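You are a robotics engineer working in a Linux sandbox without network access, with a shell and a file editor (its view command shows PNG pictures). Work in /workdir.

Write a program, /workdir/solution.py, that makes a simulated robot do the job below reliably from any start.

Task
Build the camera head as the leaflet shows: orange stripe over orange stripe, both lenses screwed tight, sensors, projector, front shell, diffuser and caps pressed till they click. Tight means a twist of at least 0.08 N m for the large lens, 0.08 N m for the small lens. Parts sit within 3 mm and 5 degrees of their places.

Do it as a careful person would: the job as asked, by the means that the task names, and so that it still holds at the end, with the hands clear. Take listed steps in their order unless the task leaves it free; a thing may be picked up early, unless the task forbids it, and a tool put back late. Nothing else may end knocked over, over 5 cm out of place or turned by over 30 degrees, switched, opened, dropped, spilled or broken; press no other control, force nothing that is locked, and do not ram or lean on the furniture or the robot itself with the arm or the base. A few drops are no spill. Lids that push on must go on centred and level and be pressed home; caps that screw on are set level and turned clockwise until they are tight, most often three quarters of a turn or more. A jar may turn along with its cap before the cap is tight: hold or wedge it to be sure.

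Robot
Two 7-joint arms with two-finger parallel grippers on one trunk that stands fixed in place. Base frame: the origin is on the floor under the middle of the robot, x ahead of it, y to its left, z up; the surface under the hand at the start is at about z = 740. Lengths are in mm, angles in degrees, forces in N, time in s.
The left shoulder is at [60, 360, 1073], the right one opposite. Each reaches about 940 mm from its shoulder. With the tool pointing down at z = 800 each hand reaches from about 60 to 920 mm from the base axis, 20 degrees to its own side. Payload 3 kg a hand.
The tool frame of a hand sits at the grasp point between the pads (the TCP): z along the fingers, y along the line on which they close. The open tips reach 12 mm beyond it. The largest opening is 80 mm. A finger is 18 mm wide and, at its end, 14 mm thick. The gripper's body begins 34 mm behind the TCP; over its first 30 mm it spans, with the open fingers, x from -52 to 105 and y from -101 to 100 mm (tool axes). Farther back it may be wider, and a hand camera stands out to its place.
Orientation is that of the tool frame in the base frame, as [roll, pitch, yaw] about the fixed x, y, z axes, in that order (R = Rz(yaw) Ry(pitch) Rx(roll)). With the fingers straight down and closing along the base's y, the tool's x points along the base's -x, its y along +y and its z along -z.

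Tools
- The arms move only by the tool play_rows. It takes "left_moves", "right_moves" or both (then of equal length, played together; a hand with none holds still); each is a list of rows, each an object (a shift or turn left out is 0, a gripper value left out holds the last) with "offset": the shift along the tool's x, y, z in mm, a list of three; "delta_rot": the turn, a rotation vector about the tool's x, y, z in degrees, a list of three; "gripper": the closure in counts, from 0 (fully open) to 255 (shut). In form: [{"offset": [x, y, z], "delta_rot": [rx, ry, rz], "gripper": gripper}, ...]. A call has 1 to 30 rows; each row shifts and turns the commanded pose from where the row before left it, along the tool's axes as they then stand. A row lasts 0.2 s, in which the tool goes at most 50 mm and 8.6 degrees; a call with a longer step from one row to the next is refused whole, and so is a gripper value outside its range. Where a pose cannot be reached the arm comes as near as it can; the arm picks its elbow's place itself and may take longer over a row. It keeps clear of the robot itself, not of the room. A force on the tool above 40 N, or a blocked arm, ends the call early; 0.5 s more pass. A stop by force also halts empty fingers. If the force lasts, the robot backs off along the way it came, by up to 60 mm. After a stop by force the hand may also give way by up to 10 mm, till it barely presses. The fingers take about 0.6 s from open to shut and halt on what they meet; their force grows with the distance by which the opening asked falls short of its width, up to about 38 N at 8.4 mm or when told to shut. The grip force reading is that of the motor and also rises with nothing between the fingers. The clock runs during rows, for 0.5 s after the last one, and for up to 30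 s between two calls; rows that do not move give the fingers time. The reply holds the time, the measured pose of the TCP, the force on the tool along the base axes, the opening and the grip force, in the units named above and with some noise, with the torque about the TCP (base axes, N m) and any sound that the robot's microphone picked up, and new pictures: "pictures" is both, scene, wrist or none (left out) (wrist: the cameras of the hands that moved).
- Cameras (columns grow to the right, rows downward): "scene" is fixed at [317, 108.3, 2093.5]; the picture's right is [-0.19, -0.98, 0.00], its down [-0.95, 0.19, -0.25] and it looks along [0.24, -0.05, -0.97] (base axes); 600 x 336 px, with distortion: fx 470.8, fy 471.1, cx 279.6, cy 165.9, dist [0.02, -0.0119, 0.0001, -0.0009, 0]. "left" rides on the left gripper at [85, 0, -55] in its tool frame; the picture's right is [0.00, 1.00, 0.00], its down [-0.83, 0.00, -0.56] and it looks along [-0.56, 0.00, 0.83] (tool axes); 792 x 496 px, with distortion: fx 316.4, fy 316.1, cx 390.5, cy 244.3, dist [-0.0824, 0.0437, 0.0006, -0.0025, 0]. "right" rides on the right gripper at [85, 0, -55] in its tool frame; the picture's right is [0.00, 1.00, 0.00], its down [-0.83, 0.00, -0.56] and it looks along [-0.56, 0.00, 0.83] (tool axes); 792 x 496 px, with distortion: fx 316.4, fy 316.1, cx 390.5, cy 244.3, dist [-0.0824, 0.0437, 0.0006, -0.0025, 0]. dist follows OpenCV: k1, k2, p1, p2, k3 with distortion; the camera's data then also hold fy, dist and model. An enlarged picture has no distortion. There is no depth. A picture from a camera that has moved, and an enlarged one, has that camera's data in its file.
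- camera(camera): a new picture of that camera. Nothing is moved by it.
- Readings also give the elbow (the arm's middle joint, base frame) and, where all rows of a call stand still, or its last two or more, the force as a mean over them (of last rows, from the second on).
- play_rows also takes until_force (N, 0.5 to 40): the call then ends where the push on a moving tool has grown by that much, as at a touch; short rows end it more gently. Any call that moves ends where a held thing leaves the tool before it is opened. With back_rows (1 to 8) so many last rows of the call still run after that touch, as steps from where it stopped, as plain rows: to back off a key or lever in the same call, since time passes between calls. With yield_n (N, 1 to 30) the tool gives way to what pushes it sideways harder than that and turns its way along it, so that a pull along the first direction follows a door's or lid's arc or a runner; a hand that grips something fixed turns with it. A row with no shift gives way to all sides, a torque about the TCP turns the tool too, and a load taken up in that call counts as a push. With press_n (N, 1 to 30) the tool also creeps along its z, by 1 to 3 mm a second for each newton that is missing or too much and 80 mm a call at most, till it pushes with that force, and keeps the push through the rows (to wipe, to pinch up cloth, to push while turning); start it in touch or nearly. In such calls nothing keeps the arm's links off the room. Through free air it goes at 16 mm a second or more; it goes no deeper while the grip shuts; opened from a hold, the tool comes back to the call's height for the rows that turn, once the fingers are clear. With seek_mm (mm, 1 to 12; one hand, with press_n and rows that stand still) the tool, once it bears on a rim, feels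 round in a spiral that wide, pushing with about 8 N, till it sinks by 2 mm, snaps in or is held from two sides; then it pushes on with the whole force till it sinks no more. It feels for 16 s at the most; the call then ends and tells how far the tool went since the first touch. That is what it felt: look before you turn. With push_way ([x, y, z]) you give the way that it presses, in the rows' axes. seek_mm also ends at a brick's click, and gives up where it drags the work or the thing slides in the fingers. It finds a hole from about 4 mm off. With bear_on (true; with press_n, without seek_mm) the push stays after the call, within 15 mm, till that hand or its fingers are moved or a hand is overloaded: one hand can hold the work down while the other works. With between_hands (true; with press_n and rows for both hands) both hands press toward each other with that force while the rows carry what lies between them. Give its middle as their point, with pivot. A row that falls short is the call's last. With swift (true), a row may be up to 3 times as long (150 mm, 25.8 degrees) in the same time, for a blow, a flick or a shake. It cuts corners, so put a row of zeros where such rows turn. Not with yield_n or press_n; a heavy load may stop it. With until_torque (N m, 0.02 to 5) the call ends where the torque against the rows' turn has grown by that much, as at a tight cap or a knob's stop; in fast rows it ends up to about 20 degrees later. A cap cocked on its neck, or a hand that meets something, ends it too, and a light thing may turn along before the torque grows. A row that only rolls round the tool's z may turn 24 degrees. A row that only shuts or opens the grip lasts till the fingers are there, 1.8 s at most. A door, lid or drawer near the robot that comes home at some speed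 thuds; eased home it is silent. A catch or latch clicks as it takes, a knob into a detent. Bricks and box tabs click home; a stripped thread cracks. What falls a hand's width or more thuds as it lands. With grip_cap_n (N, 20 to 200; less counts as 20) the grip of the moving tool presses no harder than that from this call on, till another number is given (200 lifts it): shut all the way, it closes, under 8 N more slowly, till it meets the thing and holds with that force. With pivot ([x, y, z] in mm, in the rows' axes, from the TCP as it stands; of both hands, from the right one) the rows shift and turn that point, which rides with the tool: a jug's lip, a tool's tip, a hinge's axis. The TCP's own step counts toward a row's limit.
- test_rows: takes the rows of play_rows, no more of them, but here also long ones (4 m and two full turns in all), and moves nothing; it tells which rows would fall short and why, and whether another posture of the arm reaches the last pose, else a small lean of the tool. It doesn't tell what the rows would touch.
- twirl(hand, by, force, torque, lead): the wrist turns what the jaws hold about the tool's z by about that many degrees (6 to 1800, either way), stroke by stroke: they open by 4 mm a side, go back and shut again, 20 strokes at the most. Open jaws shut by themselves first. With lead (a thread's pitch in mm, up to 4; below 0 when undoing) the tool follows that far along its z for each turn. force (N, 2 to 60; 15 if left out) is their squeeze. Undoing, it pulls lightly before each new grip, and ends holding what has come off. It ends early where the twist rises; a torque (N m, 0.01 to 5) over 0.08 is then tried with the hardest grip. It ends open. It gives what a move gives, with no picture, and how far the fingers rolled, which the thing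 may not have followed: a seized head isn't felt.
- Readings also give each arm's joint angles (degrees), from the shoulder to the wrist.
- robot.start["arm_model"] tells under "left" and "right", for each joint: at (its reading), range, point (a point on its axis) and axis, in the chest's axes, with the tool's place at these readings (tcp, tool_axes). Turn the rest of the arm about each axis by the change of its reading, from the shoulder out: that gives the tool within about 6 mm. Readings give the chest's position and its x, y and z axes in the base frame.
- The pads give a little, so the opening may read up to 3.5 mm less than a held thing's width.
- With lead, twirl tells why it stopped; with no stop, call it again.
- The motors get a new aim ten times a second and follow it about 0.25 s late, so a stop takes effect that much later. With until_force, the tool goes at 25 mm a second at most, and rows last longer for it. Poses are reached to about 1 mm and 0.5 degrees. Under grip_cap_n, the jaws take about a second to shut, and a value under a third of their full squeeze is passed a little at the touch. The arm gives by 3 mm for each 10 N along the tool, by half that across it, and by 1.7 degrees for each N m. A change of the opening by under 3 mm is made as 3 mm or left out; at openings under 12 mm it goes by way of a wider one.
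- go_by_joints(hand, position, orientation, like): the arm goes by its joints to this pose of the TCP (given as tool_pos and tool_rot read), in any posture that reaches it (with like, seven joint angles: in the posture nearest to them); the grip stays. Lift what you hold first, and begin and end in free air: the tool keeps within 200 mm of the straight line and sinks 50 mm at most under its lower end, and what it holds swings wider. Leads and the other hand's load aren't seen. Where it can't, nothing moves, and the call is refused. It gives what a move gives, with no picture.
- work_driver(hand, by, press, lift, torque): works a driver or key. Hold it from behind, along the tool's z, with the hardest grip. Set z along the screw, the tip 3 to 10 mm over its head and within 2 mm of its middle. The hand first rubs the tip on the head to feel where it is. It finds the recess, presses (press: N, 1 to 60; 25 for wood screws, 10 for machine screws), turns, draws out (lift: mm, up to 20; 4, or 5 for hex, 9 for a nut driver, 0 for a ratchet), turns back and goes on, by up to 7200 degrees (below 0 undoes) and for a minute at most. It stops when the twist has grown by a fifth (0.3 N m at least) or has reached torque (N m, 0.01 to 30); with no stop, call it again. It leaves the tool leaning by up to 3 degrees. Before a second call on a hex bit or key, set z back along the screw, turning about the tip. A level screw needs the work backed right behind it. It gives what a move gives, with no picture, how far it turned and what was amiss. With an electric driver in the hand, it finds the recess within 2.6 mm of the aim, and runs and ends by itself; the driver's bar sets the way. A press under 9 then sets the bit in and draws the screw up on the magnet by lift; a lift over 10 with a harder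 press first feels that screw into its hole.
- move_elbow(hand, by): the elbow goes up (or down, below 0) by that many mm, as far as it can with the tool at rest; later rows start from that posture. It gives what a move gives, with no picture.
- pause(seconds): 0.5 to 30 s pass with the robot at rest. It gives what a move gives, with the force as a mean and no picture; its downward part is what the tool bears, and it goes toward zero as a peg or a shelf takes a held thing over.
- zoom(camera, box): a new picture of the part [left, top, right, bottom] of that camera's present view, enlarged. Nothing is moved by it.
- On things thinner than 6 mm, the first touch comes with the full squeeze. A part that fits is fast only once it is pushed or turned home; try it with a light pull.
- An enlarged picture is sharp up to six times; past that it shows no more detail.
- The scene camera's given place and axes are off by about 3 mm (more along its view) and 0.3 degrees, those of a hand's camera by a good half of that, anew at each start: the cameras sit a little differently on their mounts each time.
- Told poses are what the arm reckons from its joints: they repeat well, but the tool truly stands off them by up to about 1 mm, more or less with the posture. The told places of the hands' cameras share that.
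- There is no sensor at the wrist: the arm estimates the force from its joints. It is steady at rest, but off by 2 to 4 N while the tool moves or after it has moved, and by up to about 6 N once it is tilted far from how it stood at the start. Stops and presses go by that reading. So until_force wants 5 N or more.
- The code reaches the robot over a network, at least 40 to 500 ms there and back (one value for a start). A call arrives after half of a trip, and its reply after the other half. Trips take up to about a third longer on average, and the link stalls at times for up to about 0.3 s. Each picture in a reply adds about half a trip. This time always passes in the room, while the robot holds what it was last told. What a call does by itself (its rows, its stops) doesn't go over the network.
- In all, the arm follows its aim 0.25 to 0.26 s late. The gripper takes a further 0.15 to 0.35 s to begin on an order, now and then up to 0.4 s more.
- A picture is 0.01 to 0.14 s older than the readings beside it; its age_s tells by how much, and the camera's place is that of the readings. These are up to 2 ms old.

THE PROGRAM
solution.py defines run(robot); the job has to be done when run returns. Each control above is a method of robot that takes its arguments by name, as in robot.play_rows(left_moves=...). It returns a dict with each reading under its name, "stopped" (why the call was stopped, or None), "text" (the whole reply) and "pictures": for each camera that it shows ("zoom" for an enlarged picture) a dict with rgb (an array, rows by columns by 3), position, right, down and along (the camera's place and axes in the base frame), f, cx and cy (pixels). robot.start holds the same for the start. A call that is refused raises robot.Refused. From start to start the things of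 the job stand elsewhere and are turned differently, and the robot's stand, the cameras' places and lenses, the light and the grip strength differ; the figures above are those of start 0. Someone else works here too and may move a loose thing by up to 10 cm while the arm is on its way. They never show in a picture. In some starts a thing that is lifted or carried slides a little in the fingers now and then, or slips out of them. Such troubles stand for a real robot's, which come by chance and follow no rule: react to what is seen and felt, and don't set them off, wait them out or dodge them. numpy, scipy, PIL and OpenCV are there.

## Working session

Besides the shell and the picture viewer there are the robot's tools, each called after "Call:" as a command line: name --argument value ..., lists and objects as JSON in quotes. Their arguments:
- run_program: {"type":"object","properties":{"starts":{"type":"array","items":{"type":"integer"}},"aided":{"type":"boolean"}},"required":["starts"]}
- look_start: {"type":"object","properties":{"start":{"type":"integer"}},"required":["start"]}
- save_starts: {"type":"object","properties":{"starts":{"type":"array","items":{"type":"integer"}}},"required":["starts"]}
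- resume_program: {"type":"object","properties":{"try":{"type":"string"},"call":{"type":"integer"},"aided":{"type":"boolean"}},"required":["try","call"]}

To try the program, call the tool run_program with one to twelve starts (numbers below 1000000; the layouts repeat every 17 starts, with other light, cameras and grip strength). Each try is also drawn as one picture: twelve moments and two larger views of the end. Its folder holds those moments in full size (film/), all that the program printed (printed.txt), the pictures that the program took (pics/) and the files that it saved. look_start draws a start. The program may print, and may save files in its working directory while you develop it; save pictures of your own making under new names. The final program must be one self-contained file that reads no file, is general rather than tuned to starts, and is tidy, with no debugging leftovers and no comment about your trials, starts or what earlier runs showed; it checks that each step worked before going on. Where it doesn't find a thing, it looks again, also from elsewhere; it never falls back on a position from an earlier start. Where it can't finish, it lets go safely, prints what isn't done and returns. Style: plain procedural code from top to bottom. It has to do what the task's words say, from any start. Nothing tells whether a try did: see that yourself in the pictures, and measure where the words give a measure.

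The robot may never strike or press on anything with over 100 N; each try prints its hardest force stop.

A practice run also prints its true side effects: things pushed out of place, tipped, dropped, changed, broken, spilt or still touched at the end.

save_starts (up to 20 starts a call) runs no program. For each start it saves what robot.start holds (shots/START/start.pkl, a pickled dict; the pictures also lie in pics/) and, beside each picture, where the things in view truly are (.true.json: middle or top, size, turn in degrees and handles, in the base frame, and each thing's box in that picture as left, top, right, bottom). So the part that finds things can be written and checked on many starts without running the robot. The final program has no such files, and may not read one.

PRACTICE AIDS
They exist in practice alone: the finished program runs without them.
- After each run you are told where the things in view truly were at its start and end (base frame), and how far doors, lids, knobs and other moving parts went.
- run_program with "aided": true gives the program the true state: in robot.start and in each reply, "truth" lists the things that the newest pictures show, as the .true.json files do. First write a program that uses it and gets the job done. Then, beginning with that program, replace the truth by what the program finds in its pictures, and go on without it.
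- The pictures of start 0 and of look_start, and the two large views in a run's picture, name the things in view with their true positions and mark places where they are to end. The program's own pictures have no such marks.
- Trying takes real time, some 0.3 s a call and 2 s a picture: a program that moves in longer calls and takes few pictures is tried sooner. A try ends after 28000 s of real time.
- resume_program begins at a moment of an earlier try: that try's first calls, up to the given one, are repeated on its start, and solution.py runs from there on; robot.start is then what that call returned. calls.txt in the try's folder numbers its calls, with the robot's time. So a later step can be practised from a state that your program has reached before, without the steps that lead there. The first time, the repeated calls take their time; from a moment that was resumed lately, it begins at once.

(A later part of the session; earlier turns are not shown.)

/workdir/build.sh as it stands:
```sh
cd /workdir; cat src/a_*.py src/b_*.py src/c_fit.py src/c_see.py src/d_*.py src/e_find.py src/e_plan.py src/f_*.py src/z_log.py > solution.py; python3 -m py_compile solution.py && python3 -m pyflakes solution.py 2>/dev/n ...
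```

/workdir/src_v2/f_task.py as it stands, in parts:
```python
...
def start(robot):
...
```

```bash
cd /workdir && cat src/f_task.py
```

```text
# ---------------------------------------------------------------- taking a part and setting it down


def holds(hand):
    """Whether the part is still between the fingers; one that is not counts as lost on the hand's last way."""
    if S['held']:
        name, held = S['held']
        if abs(reading(hand, 'finger_gap') - width(name, inv(held))) < 5:
            S['held at'] = measured(hand)
            return True
        log('DROPPED', name, reading(hand, 'finger_gap'), measured(hand), S['held at'])
        S['at'][name], S['held'] = frame((*(S['held at'] + measured(hand))[:2, 3] / 2, TABLE)), None
        S['lost'].add(name)
        set_gap(hand, max(reading(hand, 'finger_gap') + 8, 20))
        go(hand, raised(measured(hand), 60))
    return False


def take(hand, name, G):
    """Measures the part from above and from between the fingers, then grips it; tells whether it holds it."""
    if elbow_astray(hand):
        park(hand)
    before = S['at'][name]
    T, points = before @ G, obstacles(name)
    gap = width(name, G) + max((9, 12, 16), key=lambda play: min(room(T, width(name, G) + play, points), 10) + play / 100)
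    set_gap(hand, gap)
    level = tool_pose(T[:3, 3] + 75 * Z, yaw_of(T))
    if not travel(hand, [*open_views(hand, level, [(55, 0), (25, 0), (0, 0)]), raised(T, 75)][0]):
        S['failed'].append((hand, T))
        return False
    above = inspect(hand, name, either_way=name != BASE)
    T = S['at'][name] @ G
    if not above or norm(untwist(inv(before) @ S['at'][name])[3:]) > 20 or room(T, gap, points) < 1.5 or not in_reach(hand, T):
        return False
    there = travel(hand, raised(T, 58)) and (lower(hand, T, 5) < 1.5 or lower(hand, T, 2) < 1.5)
    if there and abs(tilt_of(T)) < 31:  # beyond that the camera looks too flat along the table
        pic = snap(hand, around(solids_of(name), S['at'][name], 8))
        views = [(view, covers(view, name)) for view in (pic, above)]
        turn = free_turn(name, before, 2)
        there = fit_level(views[:1], model_of(name), S['at'][name], 3, turn)[1] > 0.45
        both = fit_level(views, model_of(name), S['at'][name], 1, turn, 0.7)[0]
        log('at grip', there, (both - S['at'][name])[:3, 3].round(2), keep=pic)
        T = both @ G
    if not there:
        log('NOT THERE', name, measured(hand), T)
        S['lost'].add(name)
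        S['failed'].append((hand, T))
        go(hand, raised(S['aim'][hand], 70))
        return False
    go(hand, T)
    set_gap(hand, 0)
    # The pads centre the part and square it up; along them it stays where it was.
    d = untwist(inv(T) @ measured(hand))
    S['held'] = name, twist(np.array([-d[0], 0, -d[2], 0, -d[4], 0])) @ inv(G)
    S['taken at'] = S['at'].pop(name) if name != BASE else S['at'][name]
    S['held at'], S['seen'] = T, S['held'][1]
    log('gripped', reading(hand, 'finger_gap'), reading(hand, 'grip_force'))
    if not holds(hand):
        S['failed'].append((hand, T))
        return False
    follow_slide(hand, first=True)
    go(hand, raised(T, 25), step=10)
    return holds(hand)


def follow_slide(hand, first=False):
    """Looks whether the part has slid in the fingers and takes that up; tells whether its pose there is known.

    Small differences at the first look are the camera's own, and later looks are compared with that one."""
    now = seen_in_hand(hand)
    if now is None:
        return False
    name, held = S['held']
    slide = now @ inv(S['seen'])
    d = untwist(slide)
    if norm(d[:3]) > (1.2 if first else 0.8) or abs(d[4]) > 1.4:
        log('SLID', name, d.round(1), first)
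        S['held'], S['seen'] = (name, slide @ held), now
    elif first:
        S['seen'] = now
    return True


def release(hand, play=7):
    """Takes the push off the part, opens the fingers and lifts them clear."""
    name, held = S['held']
    move(hand, measured(hand), step=3)
    set_gap(hand, width(name, inv(held)) + play)
    S['held'] = None
    go(hand, raised(S['aim'][hand], 25), raised(S['aim'][hand], 65), step=20)


def set_down(hand, turn_up=False):
    """Sets the held part down on a free place, else where it came from; with turn_up after a quarter turn."""
    name, held = S['held']
    rest = resting(name, S['taken at'] @ inv(held) @ frame(pitch=90 * turn_up) @ held)
    for last in (False, False, True):
        T = None if last or BASE in S['lost'] else free_place(hand, name, inv(S['held'][1]), rest)
        log('set down', name, T)
        T = S['taken at'] if T is None else T
        there = travel(hand, raised(T @ inv(S['held'][1]), 30))
        if holds(hand) and there:
            follow_slide(hand)
            goal = raised(T @ inv(S['held'][1]), -0.7)
            there = go(hand, raised(goal, 12), step=10) and (lower(hand, goal, 2) < 4 or lower(hand, goal, 1) < 4)
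        if not holds(hand):
            return
        if there or last:
            release(hand, 12)
            S['at'][name] = T if T is S['taken at'] else at_height(T, TABLE + rest[2, 3])
            S['set down'].add(name)
            return
        S['failed'].append((hand, T @ inv(held)))
        go(hand, raised(measured(hand), 40))


def move_aside(name):
    """Lifts a part and sets it down in a better place; tells whether a hand could get at it."""
    for _ in range(4):
        if name in S['lost'] and not find_again(name):
            return False
        cost, hand, G = fetching_plan(name, S['at'][name], obstacles(name))
        log('aside', name, round(cost, 1))
        if cost == np.inf:
            return False
        if take(hand, name, G):
            set_down(hand)
            return True
    return False


# ---------------------------------------------------------------- putting a part in

# Where a part that meets the rim of its seat is tried next, along and across the pads.
SHIFTS = [(0, 0), (0, 0.7), (0, -0.7), (0.8, 0), (-0.8, 0), (0.8, 0.8), (-0.8, -0.8), (-0.8, 0.8), (0.8, -0.8),
          (0, 1.4), (0, -1.4), (1.6, 0.4), (-1.6, -0.4), (1.6, -0.4), (-1.6, 0.4)]
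HARDEST_PUSH = 35


def hover(name, turn):
    """The tool's pose with the held part over its seat, clear of all that is built."""
    return at_height(seat_of(name, turn), TABLE + solids_of(BASE)[:, 5].max() + 18) @ inv(S['held'][1])


def measure_seat(hand, name, turn):
    """Measures the part that takes this one up from two places, and ends over it; gives the seat's pose, or None."""
    if PARTS[name]['size'][0] > 100:  # a long part hides all that is under it
        looks = open_views(hand, raised(hover(name, turn), 25), [(0, 75), (0, -75), (0, 110), (0, -110)])[:2]
    else:
        looks = open_views(hand, raised(hover(name, turn), 15), [(55, 0), (30, 0), (0, 50), (0, -50), (-40, 0)])[:1] + [None]
    pics = []
    for look in looks:
        if not travel(hand, hover(name, turn) if look is None else look):
            return None
        pic = inspect(hand, BASE) if not pics or look is not None else snap(hand, around(solids_of(name), seat_of(name), 28))
        if pic is None:
            return None
        pics.append(pic)
    if not pics:
        return None
    base = PARTS[name]['base']
    T, matched = fit_level([(pic, covers(pic, base)) for pic in pics], model_of(base), seat_of(base), 1.2,
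                           free_turn(base, frame(), 0.6), 0.7)
    log('seat', round(matched, 2), untwist(inv(seat_of(base)) @ T)[[0, 1, 2, 5]].round(2), keep=pics[-1])
    if matched < 0.5 or looks[-1] is not None and not travel(hand, hover(name, turn)):
        return None
    return T @ inv(PARTS[base]['seat']) @ PARTS[name]['seat'] @ frame(yaw=turn)


def enter(hand, name, seat, shifts):
    """Lowers the held part into its seat, with these shifts in turn while it meets the rim; tells whether it is in."""
    p = PARTS[name]
    for count, shift in enumerate(shifts):
        if count % 3 == 0 and not follow_slide(hand) and count == 0:
            return False
        goal = frame(frame(yaw=yaw_of(S['aim'][hand]))[:3, :2] @ shift) @ seat @ inv(S['held'][1])
        if 'lens' in name and (abs(S['held'][1][0, 3]) > 1.3 or abs(tilt_of(goal)) > 2):
            return False  # it would wobble round the tool's axis
        if 'bumper' in name and count == 0:  # passes the shell's top edge on the outside
            outside = frame(2.2 * seat[:3, 0]) @ goal
            go(hand, raised(outside, 52), step=10)
            lower(hand, raised(outside, 44), 2)
        go(hand, raised(goal, p['rim'] + 3), step=12)
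        error = (measured(hand) - goal)[:2, 3]
        bottom = let_go_height(name) or -4.5
        height = lower(hand, raised(goal, bottom), 2.0 if 'bumper' in name else 1.2) + bottom
        log('touch', shift, round(height, 2), error.round(2), (measured(hand) - goal)[:2, 3].round(2), np.array(reading(hand, 'force')), S['clicked'])
        if not holds(hand) or height < -3.7:
            return False
        if height < p['entered']:
            return True
        move(hand, at_height(S['aim'][hand], goal[2, 3] + p['rim'] + 3), step=8)
    return False


def press(hand, most):
    """Pushes straight down, step by step, till a click is heard or the push is at its most.

    The arm gives askew under load, so the aim yields to the sideways force that grows with the push."""
    at_touch = np.array(reading(hand, 'force'))
    for _ in range(24):
        force = np.array(reading(hand, 'force'))
        spare = most - force[2]
        if S['clicked'] or spare < 2:
            break
        step = np.r_[0.12 * (force - at_touch)[:2], -min(2.2, GIVE * spare)]
        if not move(hand, frame(step) @ S['aim'][hand], step=1.3):
            break
    log('pressed', np.array(reading(hand, 'force')), round((measured(hand) - S['aim'][hand])[2, 3], 1), S['clicked'])


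def push_home(hand, name):
    """Presses on the part's top with the fingers shut."""
    top = seat_of(name) @ frame((PARTS[name]['grip'][0], 0, PARTS[name]['size'][2] + 12))
    T = tool_pose(top[:3, 3], yaw_of(S['aim'][hand]))
    set_gap(hand, 0)
    if travel(hand, raised(T, PARTS[name]['rim'] + 12)):
        lower(hand, raised(T, -3), 1.5)
        press(hand, HARDEST_PUSH if PARTS[name]['clicks'] else 12)
        move(hand, measured(hand), step=3)
        go(hand, raised(T, 65), step=20)


def twirl(hand, by, torque):
    """Turns what is between the fingers, clockwise above zero; tells whether the twist rose to this torque."""
    S['reply'] = S['robot'].twirl(hand=hand, by=by, force=25, torque=torque, lead=float(np.sign(by)))
    S['aim'][hand] = measured(hand)
    log('twirl', measured(hand), S['reply'].get('fingers rolled'), S['reply']['stopped'])
    return 'torque asked' in (S['reply']['stopped'] or '')


def screw(hand):
    """Runs the lens down its thread and tightens it well beyond the twist asked for; tells whether it is tight.

    A lens that gets tight in under three turns is cocked."""
    rolled = 0
    for _ in range(5):
        stopped = twirl(hand, 800, 0.12)
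        rolled += S['reply']['fingers rolled']
        if stopped and twirl(hand, 40, 0.24):
            return rolled > 1080
    return False


def unscrew(hand):
    """Turns the lens back out and keeps hold of it."""
    twirl(hand, -1800, 0.6)
    set_gap(hand, 0)


def height_over_seat(hand, name):
    """How far the part stands above its seat as the camera sees it, from two places if need be; or None.

    The assembly is measured anew, as it may have shifted, or turned along with a lens."""
    for look in [None, *open_views(hand, raised(S['aim'][hand], 10), [(40, 0), (0, 50), (0, -50), (-40, 0)])[:1]]:
        if look is not None:
            travel(hand, look)
        pic = snap(hand, np.vstack([around(solids_of(BASE), S['at'][BASE], 12), around(solids_of(name), seat_of(name), 8)]))
        views = [(pic, covers(pic, BASE) + [(solids_of(name), seat_of(name))])]
        guesses = [seat_of(name, turn) @ inv(PARTS[name]['seat']) for turn in (range(0, -41, -8) if 'lens' in name else [0])]
        T, matched = max((fit_level(views, model_of(BASE), T, 6, 5) for T in guesses), key=lambda f: f[1])
        if matched > 0.55:
            S['at'][BASE] = at_height(T, TABLE)
        seat = seat_of(name)
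        T, found = fit([(pic, model_of(name), covers(pic, name))], raised(seat, PARTS[name]['rim'] / 2),
                       (0, 0, PARTS[name]['rim'] / 2 + 3, 0, 0, 0), (0.2, 0.2, 20, 0.1, 0.1, 0.1))
        log('seated', name, round(matched, 2), round(found, 2), untwist(inv(seat) @ T)[2].round(2), S['at'][BASE], keep=pic)
        if min(matched, found) > 0.55:
            return (T - seat)[2, 3]
    if matched <= 0.55:
        S['lost'].add(BASE)
    return None


def make_fast(hand, name, seat):
    """Presses or screws the part home, lets go and checks it; one that is not home counts as loose again."""
    clicks = PARTS[name]['clicks']
    if 'lens' in name:
        if not screw(hand):
            unscrew(hand)
            return False
    elif clicks or (measured(hand) @ S['held'][1] - seat)[2, 3] > 3:
        press(hand, HARDEST_PUSH if clicks else 14)
    log('home', name, round((measured(hand) @ S['held'][1] - seat)[2, 3], 2), S['clicked'])
    release(hand)
    height = height_over_seat(hand, name)
    if 'lens' in name:
        return True
    if not S['clicked'] if clicks else height is not None and height > 2.2:
        log('PUSH HOME')
        push_home(hand, name)
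        height = height_over_seat(hand, name)
    if S['clicked'] if clicks else height is not None and abs(height) < 2.2:
        return True
    log('NOT HOME', name, height)
    S['at'][name] = raised(seat_of(name), height or 0)
    if height is None:
        S['lost'].add(name)
    return False


def put_in(hand, name, G):
    """Brings the held part to its seat and makes it fast; tells whether it is."""
    turn = best_seat(hand, name, G, obstacles())[1]
    seat = measure_seat(hand, name, turn)
    if not holds(hand):
        return False
    S['clicked'] = False
    # A sensor's slot is hidden, and fits its connector one way in two: what meets the rim at first is turned.
    keyed = PARTS[name]['turn'] == 90
    if seat is not None and enter(hand, name, seat, SHIFTS[:3] if keyed and name not in S['turned'] else SHIFTS):
        return make_fast(hand, name, seat)
    if S['held'] and seat is not None:
        go(hand, hover(name, turn), step=12)
    if S['held'] and seat is not None and keyed:
        S['held'], S['seen'] = (name, S['held'][1] @ frame(yaw=90)), S['seen'] @ frame(yaw=90)
        S['taken at'] = S['taken at'] @ frame(yaw=90)
        S['turned'].add(name)
    else:
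        S['failed'].append((hand, seat_of(name, turn) @ G))
    return False


def build_in(name):
    """Takes one step after another till the part is in its seat; tells whether it is."""
    for _ in range(16):
        if not all(find_again(lost) for lost in (BASE, name) if lost in S['lost']):
            return False
        if not seat_in_reach(name):
            if not move_aside(BASE):
                return False
            continue
        step = choose(name)
        if step is None:
            beside = [n for n in S['at'] if n not in (name, BASE) and norm((S['at'][n] - S['at'][name])[:2, 3]) < 160]
            if not any(move_aside(n) for n in sorted(beside, key=lambda n: norm((S['at'][n] - S['at'][name])[:2, 3]))):
                return False
            continue
        direct, hand, G = step
        if take(hand, name, G):
            if direct and upright(S['taken at']) and put_in(hand, name, G):
                return True
            if holds(hand):
                set_down(hand, turn_up=direct and not upright(S['taken at']))
    return False


def set_up(robot):
    """Parks the hands and finds how their cameras sit; tells whether that worked."""
    S.update({'robot': robot, 'reply': robot.start, 'at': {}, 'fitted': [BASE], 'held': None, 'clicked': False, 'failed': [],
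              'lost': set(), 'parked': set(), 'set down': set(), 'turned': set(), 'leaflet': np.zeros((0, 3))})
    S['aim'] = {hand: measured(hand) for hand in HANDS}
    S['mount'] = {hand: MOUNT for hand in HANDS}
    S['shoulder'] = {hand: np.add(robot.start['chest position'], robot.start['arm_model'][hand]['point'][0]) for hand in HANDS}
    for hand in HANDS:
        park(hand)
    return all(any(calibrate(hand) for _ in range(3)) for hand in HANDS)


def build():
    """Fits the parts in the leaflet's order, and stops at the first that cannot be fitted."""
    for name in list(PARTS)[1:]:
        S['step'], S['failed'] = name, []
        log('=====', name, *[np.round(reading(h, 'joint angles')) for h in HANDS])
        for later in [n for n in S['at'] if n not in (BASE, name)]:
            if will_be_hemmed_in(later):
                move_aside(later)
        if not build_in(name):
            return
        S['fitted'].append(name)


def run(robot):
    try:
        if set_up(robot) and find(list(PARTS), least=6):
            build()
    except robot.Refused as refusal:
        print('A move was refused:', refusal)
        S['aim'] = {hand: measured(hand) for hand in HANDS}
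    for hand in HANDS:
        if hand not in S['parked'] and holds(hand):
            set_down(hand)
        park(hand)
    left = [name for name in PARTS if name not in S['fitted']]
    print('Not fitted: ' + ', '.join(left) if left else 'The camera head is built.')
```

```bash
cd /workdir && sh build.sh
```

```text
(no output)
```

Call:
run_program --starts '[139,142]'

```text
start 139: the program ran to its end; ended at 820 s after 404 calls; force stops 0; side effects: none; picture: runs/028_start139/film.png
truly, at the start (base frame, mm): camera back shell middle [541.0, -86.0, 753.0], turned -12.0 degrees; copper heat block middle [734.0, -70.0, 746.0], turned 154.0 degrees; circuit board middle [561.0, 58.0, 747.0], turned 130.0 degrees; end bumper middle [505.0, -221.0, 762.0], turned 72.0 degrees; end bumper middle [528.0, 181.0, 762.0], turned 59.0 degrees; depth sensor middle [685.0, -8.0, 749.0], turned -178.0 degrees; dot projector middle [698.0, 160.0, 749.0], turned -119.0 degrees; colour sensor middle [754.0, 239.0, 749.0], turned -20.0 degrees; camera front shell middle [505.0, -356.0, 758.0], turned -63.0 degrees; large lens middle [582.0, -211.0, 758.0], turned -102.0 degrees; large lens cap middle [744.0, -220.0, 746.0], turned -57.0 degrees; small lens middle [683.0, -298.0, 755.0], turned -107.0 degrees; small lens cap middle [811.0, -336.0, 746.0], turned 171.0 degrees; projector diffuser middle [742.0, -277.0, 747.0], turned 78.0 degrees
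truly, at the end (base frame, mm): camera back shell middle [538.0, -95.0, 753.0], turned -30.0 degrees; copper heat block middle [538.0, -94.0, 750.0], turned 150.0 degrees; circuit board middle [538.0, -94.0, 763.0], turned -29.0 degrees; end bumper middle [470.0, -56.0, 765.0], turned 150.0 degrees; end bumper middle [607.0, -133.0, 765.0], turned -29.0 degrees; depth sensor middle [505.0, -76.0, 773.0], turned 151.0 degrees; dot projector middle [538.0, -94.0, 773.0], turned -29.0 degrees; colour sensor middle [572.0, -113.0, 773.0], turned 151.0 degrees; camera front shell middle [538.0, -95.0, 772.0], turned -29.0 degrees; large lens middle [505.0, -76.0, 802.0], turned 19.0 degrees; large lens cap middle [505.0, -76.0, 820.0], turned -56.0 degrees; small lens middle [571.0, -113.0, 799.0], turned -119.0 degrees; small lens cap middle [571.0, -113.0, 814.0], turned -83.0 degrees; projector diffuser middle [538.0, -95.0, 794.0], turned -161.0 degrees
The camera head is built.

start 142: the program ran to its end; ended at 1129 s after 500 calls; force stops 0; side effects: none; picture: runs/028_start142/film.png
truly, at the start (base frame, mm): camera back shell middle [681.0, -83.0, 753.0], turned -93.0 degrees; copper heat block middle [718.0, 94.0, 746.0], turned 114.0 degrees; circuit board middle [521.0, 11.0, 747.0], turned -29.0 degrees; end bumper middle [600.0, 202.0, 762.0], turned -166.0 degrees; end bumper middle [667.0, 244.0, 762.0], turned 131.0 degrees; depth sensor middle [754.0, -29.0, 749.0], turned -65.0 degrees; dot projector middle [769.0, 198.0, 749.0], turned -51.0 degrees; colour sensor middle [743.0, 249.0, 749.0], turned 6.0 degrees; camera front shell middle [603.0, -297.0, 758.0], turned -119.0 degrees; large lens middle [806.0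, -106.0, 758.0], turned -66.0 degrees; large lens cap middle [802.0, -221.0, 746.0], turned 103.0 degrees; small lens middle [740.0, -225.0, 755.0], turned -82.0 degrees; small lens cap middle [769.0, -291.0, 746.0], turned -89.0 degrees; projector diffuser middle [704.0, -317.0, 747.0], turned -78.0 degrees
truly, at the end (base frame, mm): camera back shell middle [681.0, -83.0, 753.0], turned -102.0 degrees; copper heat block middle [681.0, -83.0, 750.0], turned -102.0 degrees; circuit board middle [681.0, -83.0, 763.0], turned -101.0 degrees; end bumper middle [665.0, -159.0, 765.0], turned -101.0 degrees; end bumper middle [696.0, -6.0, 765.0], turned 79.0 degrees; depth sensor middle [689.0, -46.0, 773.0], turned 79.0 degrees; dot projector middle [681.0, -83.0, 773.0], turned 78.0 degrees; colour sensor middle [674.0, -120.0, 773.0], turned -102.0 degrees; camera front shell middle [681.0, -83.0, 772.0], turned -102.0 degrees; large lens middle [689.0, -46.0, 802.0], turned -16.0 degrees; large lens cap middle [689.0, -46.0, 820.0], turned 106.0 degrees; small lens middle [673.0, -120.0, 799.0], turned -122.0 degrees; small lens cap middle [673.0, -120.0, 814.0], turned -86.0 degrees; projector diffuser middle [681.0, -83.0, 794.0], turned 45.0 degrees
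The camera head is built.
```

```bash
cd /workdir && cat runs/028_start139/log.txt | cut -c1-190
```

```text
7 calibrated left 0.98 [0.65 1.58 0.64]
10 calibrated right 0.99 [1.75 0.55 -3.62]
16 look 690 200 #5
19 look 550 330 #6
23 look 400 200 #7
31 look 690 -200 #8
35 look 550 -330 #9
38 look 400 -200 #10
38 found depth sensor 0.9 (684.5 -8.3 740.0 y-0.1) 6
38 found dot projector 0.86 (697.9 163.2 740.0 y62.1) 6
38 found heat block 0.88 (733.4 -69.2 740.0 y154.6) 6
38 found colour sensor 0.73 (754.4 238.8 740.0 y69.8) 6
38 found second bumper 0.89 (527.9 180.4 740.0 y58.9) 6
38 found circuit board 0.81 (561.0 57.9 740.0 y130.3) 6
38 found back shell 0.86 (541.1 -84.1 740.0 y-12.0) 6
38 found small lens 0.71 (685.3 -296.3 740.0 y0.0) 6
38 found large cap 0.83 (743.6 -219.8 740.0 y0.0) 6
38 found diffuser 0.85 (741.9 -276.6 740.0 y0.0) 6
38 found small cap 0.78 (811.1 -335.6 740.0 y0.0) 6
38 found first bumper 0.91 (504.9 -219.8 740.0 y72.3) 6
38 found large lens 0.78 (582.5 -211.1 740.0 y0.0) 6
38 found front shell 0.86 (504.1 -355.7 740.0 y-62.9) 6
45 inspect back shell 0.7 (542.2 -84.6 740.1 y-12.0) [1.2 -0.2 0] #11
45 stripe 0.095 #11
45 ===== heat block [-22 -31 9 165 6 46 -18] [15 19 12 131 -7 31 -46]
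45 plan heat block True 6.1 right (-90, 0)
51 inspect heat block 1.0 (733.8 -69.4 740.0 y154.0) [-0.5 0 -0.6] #12
56 at grip True [0.25 0.53 0.49] #13
59 gripped 29.3 33.3
59 in hand 0.87 0.96 [0.87 -0.41 -0.32] #14
64 inspect back shell 0.7 (541.2 -85.0 740.1 y-12.0) [-0.9 -0.5 -0.1] #15
66 seat 0.77 [0.29 -0.13 0.97 0.04] #16
66 in hand 0.93 0.96 [0.9 -0.42 -0.27] #17
71 touch (0, 0) -0.11 [-0.11 0.63] [-0.01 0.53] [-0.4 -2.2 0.8] False
71 home heat block -0.11 False
75 seated heat block 0.69 0.85 0.63 (541.3 -84.4 740.0 y-12.0) #18
75 ===== circuit board [-22 -31 9 165 6 46 -18] [18 25 11 126 -10 30 -42]
75 plan circuit board True 26.8 right (0, 0)
81 inspect circuit board 0.93 (560.6 59.4 740.0 y130.2) [1.4 -0.6 -0.1] #19
86 at grip True [0.24 -0.48 0.83] #20
89 gripped 35.5 32.9
89 in hand 0.96 0.96 [0.17 -0.42 0.2] #21
96 inspect back shell 0.85 (541.7 -85.8 740.0 y-11.8) [0.7 -1.3 0.2] #22
99 inspect back shell 0.74 (542.2 -85.0 740.0 y-12.2) [0.4 1 -0.4] #23
99 seat 0.81 [-0.5 -0.54 0.82 0.19] #23
102 in hand 0.84 0.84 [0.19 -0.34 0.16] #24
106 touch (0, 0) 1.5 [0.05 0.05] [0.25 0.45] [-0.1 -0.6 0.4] False
106 home circuit board 1.5 False
110 seated circuit board 0.68 0.85 0.36 (542.8 -85.4 740.0 y-11.9) #25
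110 ===== depth sensor [-22 -31 9 165 6 46 -18] [37 23 -7 126 5 31 38]
110 plan depth sensor True 12.6 right (0, 0)
115 inspect depth sensor 0.99 (685.9 -7.3 740.0 y2.2) [1.4 1 2.3] #26
120 at grip True [-0.22 -0.03 1.03] #27
123 gripped 23.2 32.8
123 in hand 0.94 0.94 [0.01 0.01 0.2] #28
128 inspect back shell 0.79 (541.5 -85.2 740.0 y-11.9) [-1.2 0 0] #29
130 seat 0.87 [-0.38 0.18 0.84 -0.05] #30
130 in hand 0.92 0.93 [0.03 0.03 0.25] #31
135 touch (0, 0) 1.17 [-0.06 -0.21] [0.44 0.29] [-0.5 -1.7 0.6] False
139 pressed [-5.9 -4.5 19.4] 7.6 True
139 home depth sensor -0.03 True
143 seated depth sensor 0.77 0.96 -0.16 (542.1 -85.2 740.0 y-11.9) #32
143 ===== dot projector [-22 -31 9 165 6 46 -18] [40 18 -8 132 5 30 41]
143 plan dot projector True 16.4 left (180, 0)
154 inspect dot projector 0.99 (697.8 160.0 740.0 y61.0) [-2.9 -1.3 -1.1] #33
160 at grip True [0.07 0.08 0.55] #34
162 gripped 23.6 33.1
162 in hand 0.94 0.94 [-0.13 0.12 0] #35
168 inspect back shell 0.78 (541.9 -85.5 740.0 y-12.1) [-0.1 -0.3 -0.2] #36
171 seat 0.81 [-0.34 0.13 0.52 0.2] #37
171 in hand 0.96 0.96 [-0.2 0.21 0.02] #38
176 touch (0, 0) 1.03 [0.16 0] [0.36 -0.5] [1.3 1.5 -0.7] False
181 pressed [-0.4 2.8 17.5] 9.8 True
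181 home dot projector -0.17 True
185 seated dot projector 0.84 0.98 -0.08 (541.7 -85.8 740.0 y-12.1) #39
185 ===== colour sensor [41 35 2 103 -2 42 32] [15 -35 -32 164 -24 49 4]
185 plan colour sensor True 15.3 left (180, 0)
192 inspect colour sensor 0.98 (753.9 238.3 740.0 y69.7) [-0.6 0.4 -0.1] #40
197 at grip True [0.03 0.11 0.65] #41
200 gripped 23.2 33.2
200 in hand 0.93 0.93 [-0.05 0.54 0.02] #42
206 inspect back shell 0.84 (541.7 -85.8 740.0 y-12.2) [0 0.1 0] #43
208 seat 0.84 [-0.14 0.14 0.63 0.03] #44
208 in hand 0.95 0.95 [-0.08 0.62 0.08] #45
213 touch (0, 0) 7.12 [0.66 0.23] [0.86 -0.17] [0.1 2 0.3] False
216 touch (0, 0.7) 6.92 [0.22 -0.56] [0.52 -0.86] [4.1 2.5 1.2] False
220 touch (0, -0.7) 7.12 [0.21 -0.29] [0.71 -0.59] [2.3 4 0.2] False
223 set down colour sensor (540.0 20.0 740.0 y-102.2)
225 in hand 0.95 0.95 [-0.15 0.65 0.1] #46
233 plan colour sensor True 14.2 left (0, 0)
238 inspect colour sensor 0.98 (540.0 19.4 740.0 y-102.0) [0.6 0.1 0.3] #47
243 at grip True [-0.01 0.11 0.56] #48
246 gripped 23.6 32.6
246 in hand 0.93 0.93 [-0.19 0.06 0.18] #49
251 inspect back shell 0.86 (541.5 -85.8 740.0 y-12.2) [-0.2 -0.1 0] #50
254 seat 0.87 [-0.09 0.09 0.77 0.03] #51
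254 in hand 0.93 0.92 [-0.38 0.23 0.34] #52
259 touch (0, 0) 1.0 [0.45 -0.37] [0.65 -0.77] [1.6 2.3 0.2] False
264 pressed [-2 5.3 17.3] 9.6 True
264 home colour sensor -0.41 True
269 seated colour sensor 0.86 0.89 0.02 (542.1 -86.4 740.0 y-12.0) #53
269 ===== front shell [41 40 0 93 0 46 29] [15 -35 -32 164 -24 49 4]
269 plan front shell True 11.5 right (180, 0)
282 inspect front shell 0.95 (504.7 -355.0 740.0 y-63.0) [-0.4 0.8 0] #54
287 at grip True [0.07 -0.14 0.09] #55
290 gripped 53.8 32.7
290 in hand 0.93 0.93 [0.24 0.02 -0.04] #56
294 inspect back shell 0.93 (541.6 -84.9 740.0 y-11.7) [-0.8 1.4 0.3] #57
297 inspect back shell 0.95 (541.6 -85.5 740.0 y-12.1) [0.1 -0.6 -0.4] #58
297 seat 0.92 [0.11 0.32 0.36 0.26] #58
300 in hand 0.91 0.91 [0.3 0.26 0.19] #59
304 touch (0, 0) 1.61 [-0.07 -0.38] [0.03 -0.48] [-0.7 -0.5 0.4] False
309 pressed [-4 -0.6 20.8] 9.5 True
309 home front shell 0.11 True
313 seated front shell 0.95 0.93 0.59 (541.4 -84.8 740.0 y-12.0) #60
313 ===== first bumper [8 -33 -25 165 -18 47 -1] [58 25 -28 126 21 34 -153]
313 plan first bumper True 21.0 right (0, 0)
320 inspect first bumper 0.99 (505.2 -220.0 740.0 y72.4) [-0.1 -0.3 0.1] #61
325 at grip True [-0.06 -0.06 0.48] #62
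328 gripped 47.9 33.3
328 in hand 0.9 0.89 [-0.09 -0.29 0.19] #63
334 inspect back shell 0.87 (541.7 -84.7 740.0 y-11.7) [0.3 0.1 0.2] #64
336 seat 0.89 [-0.08 -0.47 1.06 -0.11] #65
336 in hand 0.88 0.89 [-0.23 -0.19 0.18] #66
342 touch (0, 0) 40.61 [-0.18 0.08] [-0.38 0.68] [-0.8 0 1.2] False
349 touch (0, 0.7) -0.49 [-0.44 -0.04] [-0.14 0.76] [1.1 -0.7 1.7] False
349 home first bumper -0.49 False
353 seated first bumper 0.94 1.0 0.54 (541.3 -84.8 740.0 y-11.5) #67
353 ===== second bumper [8 -33 -25 165 -18 47 -1] [71 18 -33 137 20 29 -146]
353 plan second bumper True 21.7 right (0, 0)
360 inspect second bumper 1.0 (527.8 181.6 740.0 y59.0) [1 0.7 0.1] #68
366 at grip True [-0.15 -0.1 0.98] #69
368 gripped 47.5 33.2
368 in hand 0.91 0.9 [-0.14 -0.45 0.56] #70
374 inspect back shell 0.82 (542.0 -85.2 740.0 y-11.6) [0.8 -0.3 -0.1] #71
377 seat 0.92 [0.1 -0.04 0.11 -0.02] #72
377 in hand 0.84 0.84 [-0.16 -0.4 0.59] #73
382 touch (0, 0) 41.07 [0.05 0.19] [0.05 -0.11] [0.8 0.2 0.6] False
387 touch (0, 0.7) 24.47 [-0.19 -0.5] [0.01 -0.7] [-0.2 -0.2 -2.1] False
402 pressed [-3.2 -2.9 13] 6.3 False
402 home second bumper 0.37 False
406 seated second bumper 0.92 1.0 0.32 (541.7 -85.2 740.0 y-12.1) #74
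406 ===== small lens [8 -33 -25 165 -18 47 -1] [75 48 -55 109 51 52 6]
406 plan small lens True 17.3 right (-15, 0)
412 inspect small lens 0.75 (683.1 -296.9 740.0 y0.0) [-2.2 -0.6 0] #75
417 at grip True [-0.03 -0.02 0.24] #76
420 gripped 23.2 33.3
420 in hand 0.85 0.88 [0.22 -0.14 0.42] #77
424 inspect back shell 0.96 (541.8 -85.1 740.0 y-12.2) [0.1 0.1 -0.1] #78
427 seat 0.92 [-0.04 -0.02 0.13 0.15] #79
427 in hand 0.86 0.9 [0.18 -0.14 0.32] #80
430 touch (0, 0) 4.61 [0.02 0.19] [0.12 0.39] [0.2 -0.4 1.4] False
483 twirl (577.7 -95.4 808.1 y-92.1) 800.0 None
542 twirl (577.6 -95.4 805.7 y45.9) 615.0 the twist at the wrist rose to the torque asked for
555 twirl (577.6 -95.5 805.7 y34.6) 2.0 the twist at the wrist rose to the torque asked for
555 home small lens -1.29 False
559 seated small lens 0.63 0.87 1.22 (540.4 -85.6 740.0 y-15.2) #81
559 ===== large lens [8 -33 -24 165 -18 47 -1] [24 22 3 121 -2 37 -6]
559 plan large lens True 4.4 right (30, 0)
564 inspect large lens 0.92 (582.4 -210.6 740.0 y0.0) [-0.1 0.6 0] #82
569 at grip True [0.19 -0.1 0.58] #83
572 gripped 29.3 32.2
572 in hand 0.92 0.91 [0.19 0.01 -0.05] #84
579 inspect back shell 0.95 (540.1 -85.3 740.0 y-14.8) [-0.3 0.3 0.4] #85
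582 seat 0.97 [0.39 -0.19 0.82 -0.07] #86
582 in hand 0.94 0.94 [0.21 0.01 -0.2] #87
586 touch (0, 0) 4.16 [-0.15 0.19] [-0.15 -0.01] [-0.5 -0.7 1.2] False
631 twirl (504.0 -75.8 813.6 y-95.1) 800.0 None
691 twirl (504.0 -76.2 811.8 y44.2) 631.0 the twist at the wrist rose to the torque asked for
705 twirl (504.1 -76.0 811.8 y27.8) 2.0 the twist at the wrist rose to the torque asked for
705 home large lens -0.24 False
709 seated large lens 0.65 0.78 -1.0 (539.2 -94.0 740.0 y-29.4) #88
709 ===== diffuser [8 -33 -24 165 -18 47 -1] [32 14 1 133 0 32 5]
709 plan diffuser True 24.5 right (30, 0)
716 inspect diffuser 0.92 (742.8 -276.4 740.0 y0.0) [0.9 0.2 0] #89
721 at grip True [-0.12 -0.09 0.71] #90
724 gripped 16.6 32.6
724 in hand 0.96 0.96 [0.11 -0.59 -0.08] #91
731 inspect back shell 0.8 (537.8 -93.9 740.0 y-29.5) [-1.3 -0.5 0] #92
733 seat 0.99 [0.41 0.06 0.95 0.11] #93
733 in hand 0.92 0.92 [0.21 -0.65 0.25] #94
737 touch (0, 0) 0.85 [-0.58 0.45] [-0.18 0.15] [-0.4 -0.9 1.7] False
741 pressed [-2.8 -3.1 16.1] 6.8 True
741 home diffuser -1.15 True
746 seated diffuser 0.67 0.77 0.61 (538.1 -93.8 740.0 y-29.5) #95
746 ===== large cap [8 -33 -24 165 -18 47 -1] [6 19 22 128 -13 34 -112]
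746 plan large cap True 11.3 right (150, 0)
750 inspect large cap 0.77 (743.7 -219.6 740.0 y0.0) [0 0.2 0] #96
755 at grip True [0.1 0.21 0.69] #97
759 gripped 34.9 33.2
759 in hand 0.95 0.98 [0.11 -0.1 0.07] #98
765 inspect back shell 0.93 (538.0 -93.7 740.0 y-29.5) [-0.2 0 0] #99
767 seat 0.8 [-0.11 -0.09 -0.16 0] #100
767 in hand 0.95 0.94 [0.23 -0.22 0.37] #101
772 touch (0, 0) 1.65 [-0.51 0.01] [-0.11 0.51] [0.2 -0.1 2.2] False
775 pressed [-2.4 -1.7 13.9] 5.6 True
775 home large cap 0.65 True
779 seated large cap 0.73 0.93 0.47 (538.2 -93.6 740.0 y-29.6) #102
779 ===== small cap [8 -33 -24 165 -18 47 -1] [6 14 26 132 -10 36 -111]
779 plan small cap True 14.3 right (45, 0)
785 inspect small cap 0.86 (812.2 -335.4 740.0 y-0.0) [1.1 0.3 0] #103
790 at grip True [-0.22 -0.27 1.17] #104
793 gripped 29.0 33.6
793 in hand 0.99 0.99 [-0.12 0.13 0.5] #105
799 inspect back shell 0.78 (538.1 -93.6 740.0 y-29.5) [-0.1 -0.1 0.1] #106
802 seat 0.7 [-0.09 -0.12 0.15 0] #107
802 in hand 0.94 0.95 [-0.16 0.19 0.29] #108
806 touch (0, 0) 2.03 [0.24 -0.38] [0.34 0.22] [-0.5 -0.9 1.7] False
809 pressed [-5.3 -3 15.3] 5.4 True
809 home small cap 0.83 True
813 seated small cap 0.86 0.97 0.19 (538.2 -93.7 740.0 y-29.4) #109
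```

View /workdir/runs/028_start139/film.png

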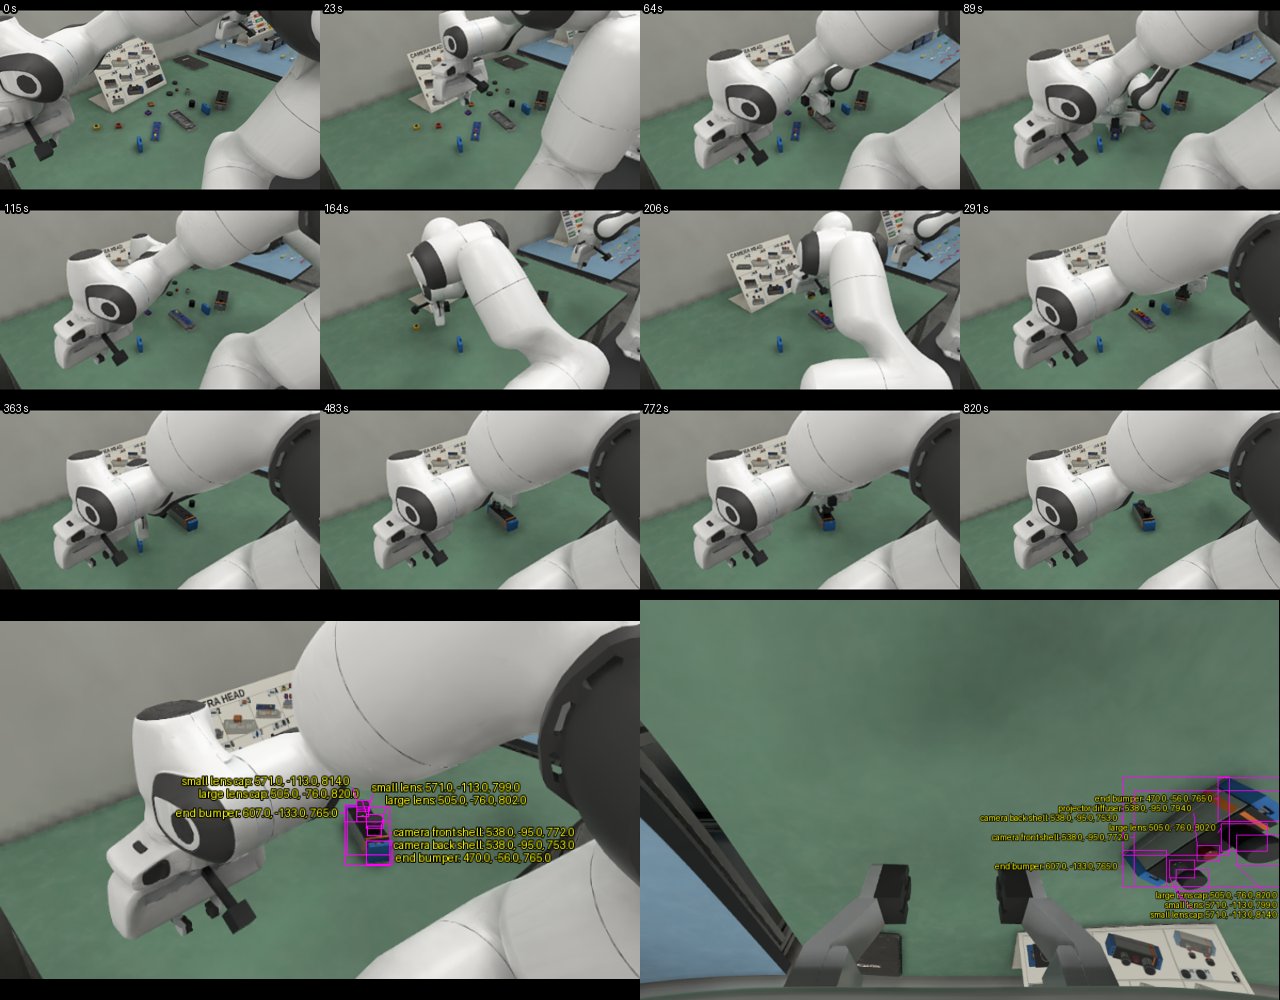

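```bash
cd /workdir && grep -n -i "twirl" runs/028_start139/calls.txt | cut -c1-220; head -3 runs/028_start139/calls.txt; grep -v -E "in hand|inspect|at grip|gripped|seat " runs/028_start142/log.txt | cut -c1-170 | tail -n +22
```

```text
298:298 483.0 s twirl
299:299 542.1 s twirl
300:300 554.9 s twirl
322:322 630.9 s twirl
323:323 691.4 s twirl
324:324 704.8 s twirl
1 2.2 s play_rows
2 4.4 s play_rows
3 5.6 s play_rows
48 found front shell 0.9 (605.0 -298.1 740.0 y-119.3) 6
53 stripe 0.099 #11
53 ===== heat block [-4 -31 -12 165 -8 46 -8] [18 34 8 104 -7 42 32]
53 plan heat block True 20.1 left (90, 0)
94 touch (0, 0) 0.63 [-0.06 0.84] [-0.06 0.24] [-1.3 -1.5 1.4] False
94 home heat block 0.63 False
99 seated heat block 0.76 0.95 0.38 (681.0 -82.7 740.0 y-92.6) #18
99 ===== circuit board [51 59 -24 67 24 58 22] [-5 -31 -10 165 -7 46 -9]
99 plan circuit board True 25.3 left (0, 0)
132 touch (0, 0) 1.2 [0.27 -0.38] [0.17 -0.18] [-1.3 -1.1 0.4] False
132 home circuit board 1.21 False
137 seated circuit board 0.82 0.87 -0.24 (680.2 -84.0 740.0 y-92.6) #25
137 ===== depth sensor [42 56 -9 67 9 58 -61] [-5 -31 -10 165 -7 46 -9]
137 plan depth sensor True 21.6 right (0, 0)
174 touch (0, 0) 7.2 [-0.29 0.37] [1.01 1.07] [0.1 0.8 0.6] False
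179 touch (0, 0.7) 7.0 [0.01 0.23] [0.51 0.43] [0.1 -0.5 -1.3] False
184 touch (0, -0.7) 7.2 [0.01 0.91] [0.31 0.81] [-0.2 0.2 0.6] False
186 set down depth sensor (580.0 -40.0 740.0 y177.2)
199 plan depth sensor True 14.2 right (180, 0)
230 touch (0, 0) 0.95 [0.4 -0.04] [0.3 0.06] [-0.3 0.5 -0.1] False
236 pressed [-2.9 -0.5 17.8] 9.8 True
236 home depth sensor -0.25 True
242 seated depth sensor 0.89 0.8 -0.22 (681.4 -82.0 740.0 y-92.8) #39
242 ===== dot projector [15 -35 -32 164 -24 49 4] [11 44 19 91 -18 48 -50]
242 plan dot projector True 25.7 left (180, 0)
280 touch (0, 0) 6.68 [0.21 0.28] [1.31 -0.62] [1.1 1.1 1.2] False
285 touch (0, 0.7) 6.78 [0.41 -0.59] [0.81 -0.39] [0.6 0.6 -0.2] False
290 touch (0, -0.7) 6.78 [0.21 -0.06] [0.31 -0.26] [-0.1 0.1 -0.4] False
292 set down dot projector (580.0 -40.0 740.0 y177.2)
304 plan dot projector True 15.3 right (180, 0)
341 touch (0, 0) 1.01 [-0.06 -0.07] [0.44 0.63] [-1.1 -0.4 0.8] False
347 pressed [-2.9 -1.3 18.6] 9.7 True
347 home dot projector -0.29 True
353 seated dot projector 0.85 0.95 0.09 (681.8 -81.9 740.0 y-92.8) #53
353 ===== colour sensor [26 -40 -44 163 -34 53 12] [-6 46 35 94 -33 50 -44]
353 plan colour sensor True 27.4 left (0, 0)
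391 touch (0, 0) 1.31 [0.43 0.03] [0.33 -0.47] [-0.5 -0.2 0.7] False
398 pressed [-3.7 2.9 19.7] 11.7 True
398 home colour sensor -0.19 True
404 seated colour sensor 0.87 0.93 -0.25 (681.4 -82.8 740.0 y-92.8) #60
404 ===== front shell [44 62 -12 56 11 64 -59] [-37 -33 26 164 19 48 -28]
404 plan front shell True 6.9 right (180, 0)
446 touch (0, 0) 1.32 [-0.05 0.78] [-0.55 0.08] [-1 -0.9 0.6] False
453 pressed [-3.4 -3.1 20.6] 11.8 True
453 home front shell -0.08 True
459 seated front shell 0.96 0.4 -0.75 (679.6 -80.1 740.0 y-92.6) #67
462 seated front shell 0.0 0.36 -1.57 (679.6 -80.1 740.0 y-92.6) #68
462 ===== first bumper [18 -36 -36 164 -27 50 6] [0 47 34 89 -31 53 -43]
470 look 609.5703690543786 -80.10090423188201 #69
480 look 649.5703690543786 49.89909576811799 #70
480 found back shell 0.88 (681.7 -82.1 740.0 y-92.1) 2
485 stripe 0.234 #71
485 plan first bumper True 18.3 left (180, 0)
519 touch (0, 0) 41.23 [0.51 -0.14] [0.71 -0.14] [0.7 -1.2 1.3] False
523 touch (0, 0.7) 41.13 [0.31 -0.1] [0.61 -0.2] [-1 0.2 1.5] False
530 touch (0, -0.7) 10.93 [0.71 -0.37] [0.31 -0.07] [0.8 -0.8 2.2] False
541 pressed [-1.5 0.7 12.9] 7.3 False
541 home first bumper 0.15 False
547 seated first bumper 0.96 0.86 -0.04 (681.0 -82.8 740.0 y-92.7) #78
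547 ===== second bumper [31 46 -1 83 1 51 -64] [-20 -30 7 165 5 46 -18]
547 plan second bumper True 32.2 right (180, 0)
591 touch (0, 0) 0.71 [-0.19 -0.08] [-0.29 -0.28] [-1.1 -0.6 -0.3] False
591 home second bumper 0.71 False
595 seated second bumper 0.77 0.87 -0.81 (682.1 -79.8 740.0 y-92.7) #85
595 ===== small lens [4 -32 -20 165 -15 47 -3] [-19 43 41 103 -37 48 -47]
595 plan small lens True 14.1 right (90, 0)
624 touch (0, 0) 5.1 [0.3 -0.07] [0.4 -0.37] [0.2 -2.1 -1] False
629 touch (0, 0.7) 5.7 [-0.1 0.4] [-0.1 0.2] [0 -1.5 -1.2] False
634 touch (0, -0.7) 7.2 [0.4 0.27] [0.7 0.37] [-0.1 -1.7 -0.3] False
635 SLID small lens [0.2 0 0.3 -0.1 2 0] False
637 set down small lens (580.0 -40.0 740.0 y47.4)
653 plan small lens True 19.4 right (90, 0)
683 touch (0, 0) 3.82 [-0.21 -0.05] [-0.41 -0.15] [-2.4 1 0.1] False
735 twirl (678.4 -120.6 810.5 y-23.2) 800.0 None
793 twirl (677.4 -120.3 807.9 y57.7) 625.0 the twist at the wrist rose to the torque asked for
806 twirl (677.2 -120.1 807.8 y46.7) 2.0 the twist at the wrist rose to the torque asked for
806 home small lens 0.42 False
811 seated small lens 0.83 0.87 0.09 (683.0 -82.4 740.0 y-99.1) #100
811 ===== large lens [4 -32 -20 165 -15 47 -3] [9 34 13 101 -11 46 -19]
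811 plan large lens False 14.6 right (30, -8)
829 set down large lens (580.0 -40.0 740.0 y0.0)
843 plan large lens True 1.9 right (30, 0)
872 touch (0, 0) 3.58 [-0.29 0.09] [0.21 0.19] [0.5 0.1 -0.8] False
926 twirl (688.5 -45.4 812.3 y0.4) 800.0 None
977 twirl (688.1 -45.0 810.2 y-31.5) 582.0 the twist at the wrist rose to the torque asked for
990 twirl (688.1 -45.2 810.2 y-42.8) 2.0 the twist at the wrist rose to the torque asked for
990 home large lens -1.01 False
995 seated large lens 0.69 0.68 0.02 (681.0 -83.2 740.0 y-101.5) #111
995 ===== diffuser [4 -32 -20 165 -14 47 -3] [31 40 -6 89 6 51 66]
995 plan diffuser True 24.7 right (-45, 0)
1030 touch (0, 0) 0.88 [0.3 0] [-0.1 0.4] [-2 -0.7 -0.9] False
1036 pressed [-4.7 -3.1 16.7] 10.0 True
1036 home diffuser -0.12 True
1042 seated diffuser 0.78 0.78 0.2 (681.4 -82.7 740.0 y-101.7) #118
1042 ===== large cap [4 -32 -20 165 -14 47 -3] [10 38 16 96 -13 48 -47]
1042 plan large cap True 8.1 right (75, 0)
1058 SLID large cap [-0.1 0 -1.2 0 -0.1 0] True
1073 touch (0, 0) 1.97 [-0.25 -0.13] [0.05 -0.23] [-0.9 -1.9 0.8] False
1078 pressed [-5.4 -5.5 15.5] 7.4 True
1078 home large cap 0.57 True
1083 seated large cap 0.8 0.93 -0.34 (681.8 -82.5 740.0 y-101.7) #125
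1083 ===== small cap [4 -32 -20 165 -14 47 -3] [14 40 16 89 -13 53 -44]
1083 plan small cap True 8.2 right (75, 0)
1115 touch (0, 0) 0.84 [-0.26 -0.29] [0.24 0.31] [-1.7 0.8 1] False
1119 pressed [-5.5 -1.9 12.7] 5.6 True
1119 home small cap -0.16 True
1124 seated small cap 0.89 0.96 -0.1 (682.0 -82.5 740.0 y-101.6) #132
```

```bash
cd /workdir && cat > x_tight.py <<'EOF'
import numpy as np
def run(robot):
    def show(tag, r):
        t = {}
        for item in r.get('truth') or []:
            t[item.get('name')] = item
        def turn(n):
            it = t.get(n)
            return None if it is None else [it.get(k) for k in it if 'turn' in k or 'yaw' in k]
        print(tag, 'yaw', r['right_tool_rot'][2], 'z', r['right_tool_pos'][2], 'F', r['right_force'], 'M', r['right_moment'], 'lens', turn('large lens'), 'shell', turn('camera front shell'), r['stopped'])
    print(robot.start['text'][-700:])
    r = robot.camera(camera='right')
    print([i for i in r['truth'] if 'large lens' == i.get('name')])
    show('start', r)
    r = robot.play_rows(right_moves=[{'gripper': 255}, {}, {}, {}], pictures='wrist'); show('shut', r)
    for k in range(4):
        r = robot.play_rows(right_moves=[{'delta_rot': [0, 0, 1.0]}, {}, {}, {}], pictures='wrist'); show('free cw', r)
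    r = robot.play_rows(right_moves=[{'offset': [0, 0, 2.5]}, {'offset': [0, 0, 2.5]}, {}, {}, {}], pictures='wrist'); show('pressed', r)
    for k in range(5):
        r = robot.play_rows(right_moves=[{'delta_rot': [0, 0, 1.0]}, {}, {}, {}], pictures='wrist'); show('pressed cw', r)
    for k in range(14):
        r = robot.play_rows(right_moves=[{'delta_rot': [0, 0, -1.0 if k < 8 else -3]}, {}, {}, {}], pictures='wrist'); show('pressed ccw', r)
EOF
cp x_tight.py solution.py
```

```text
(no output)
```

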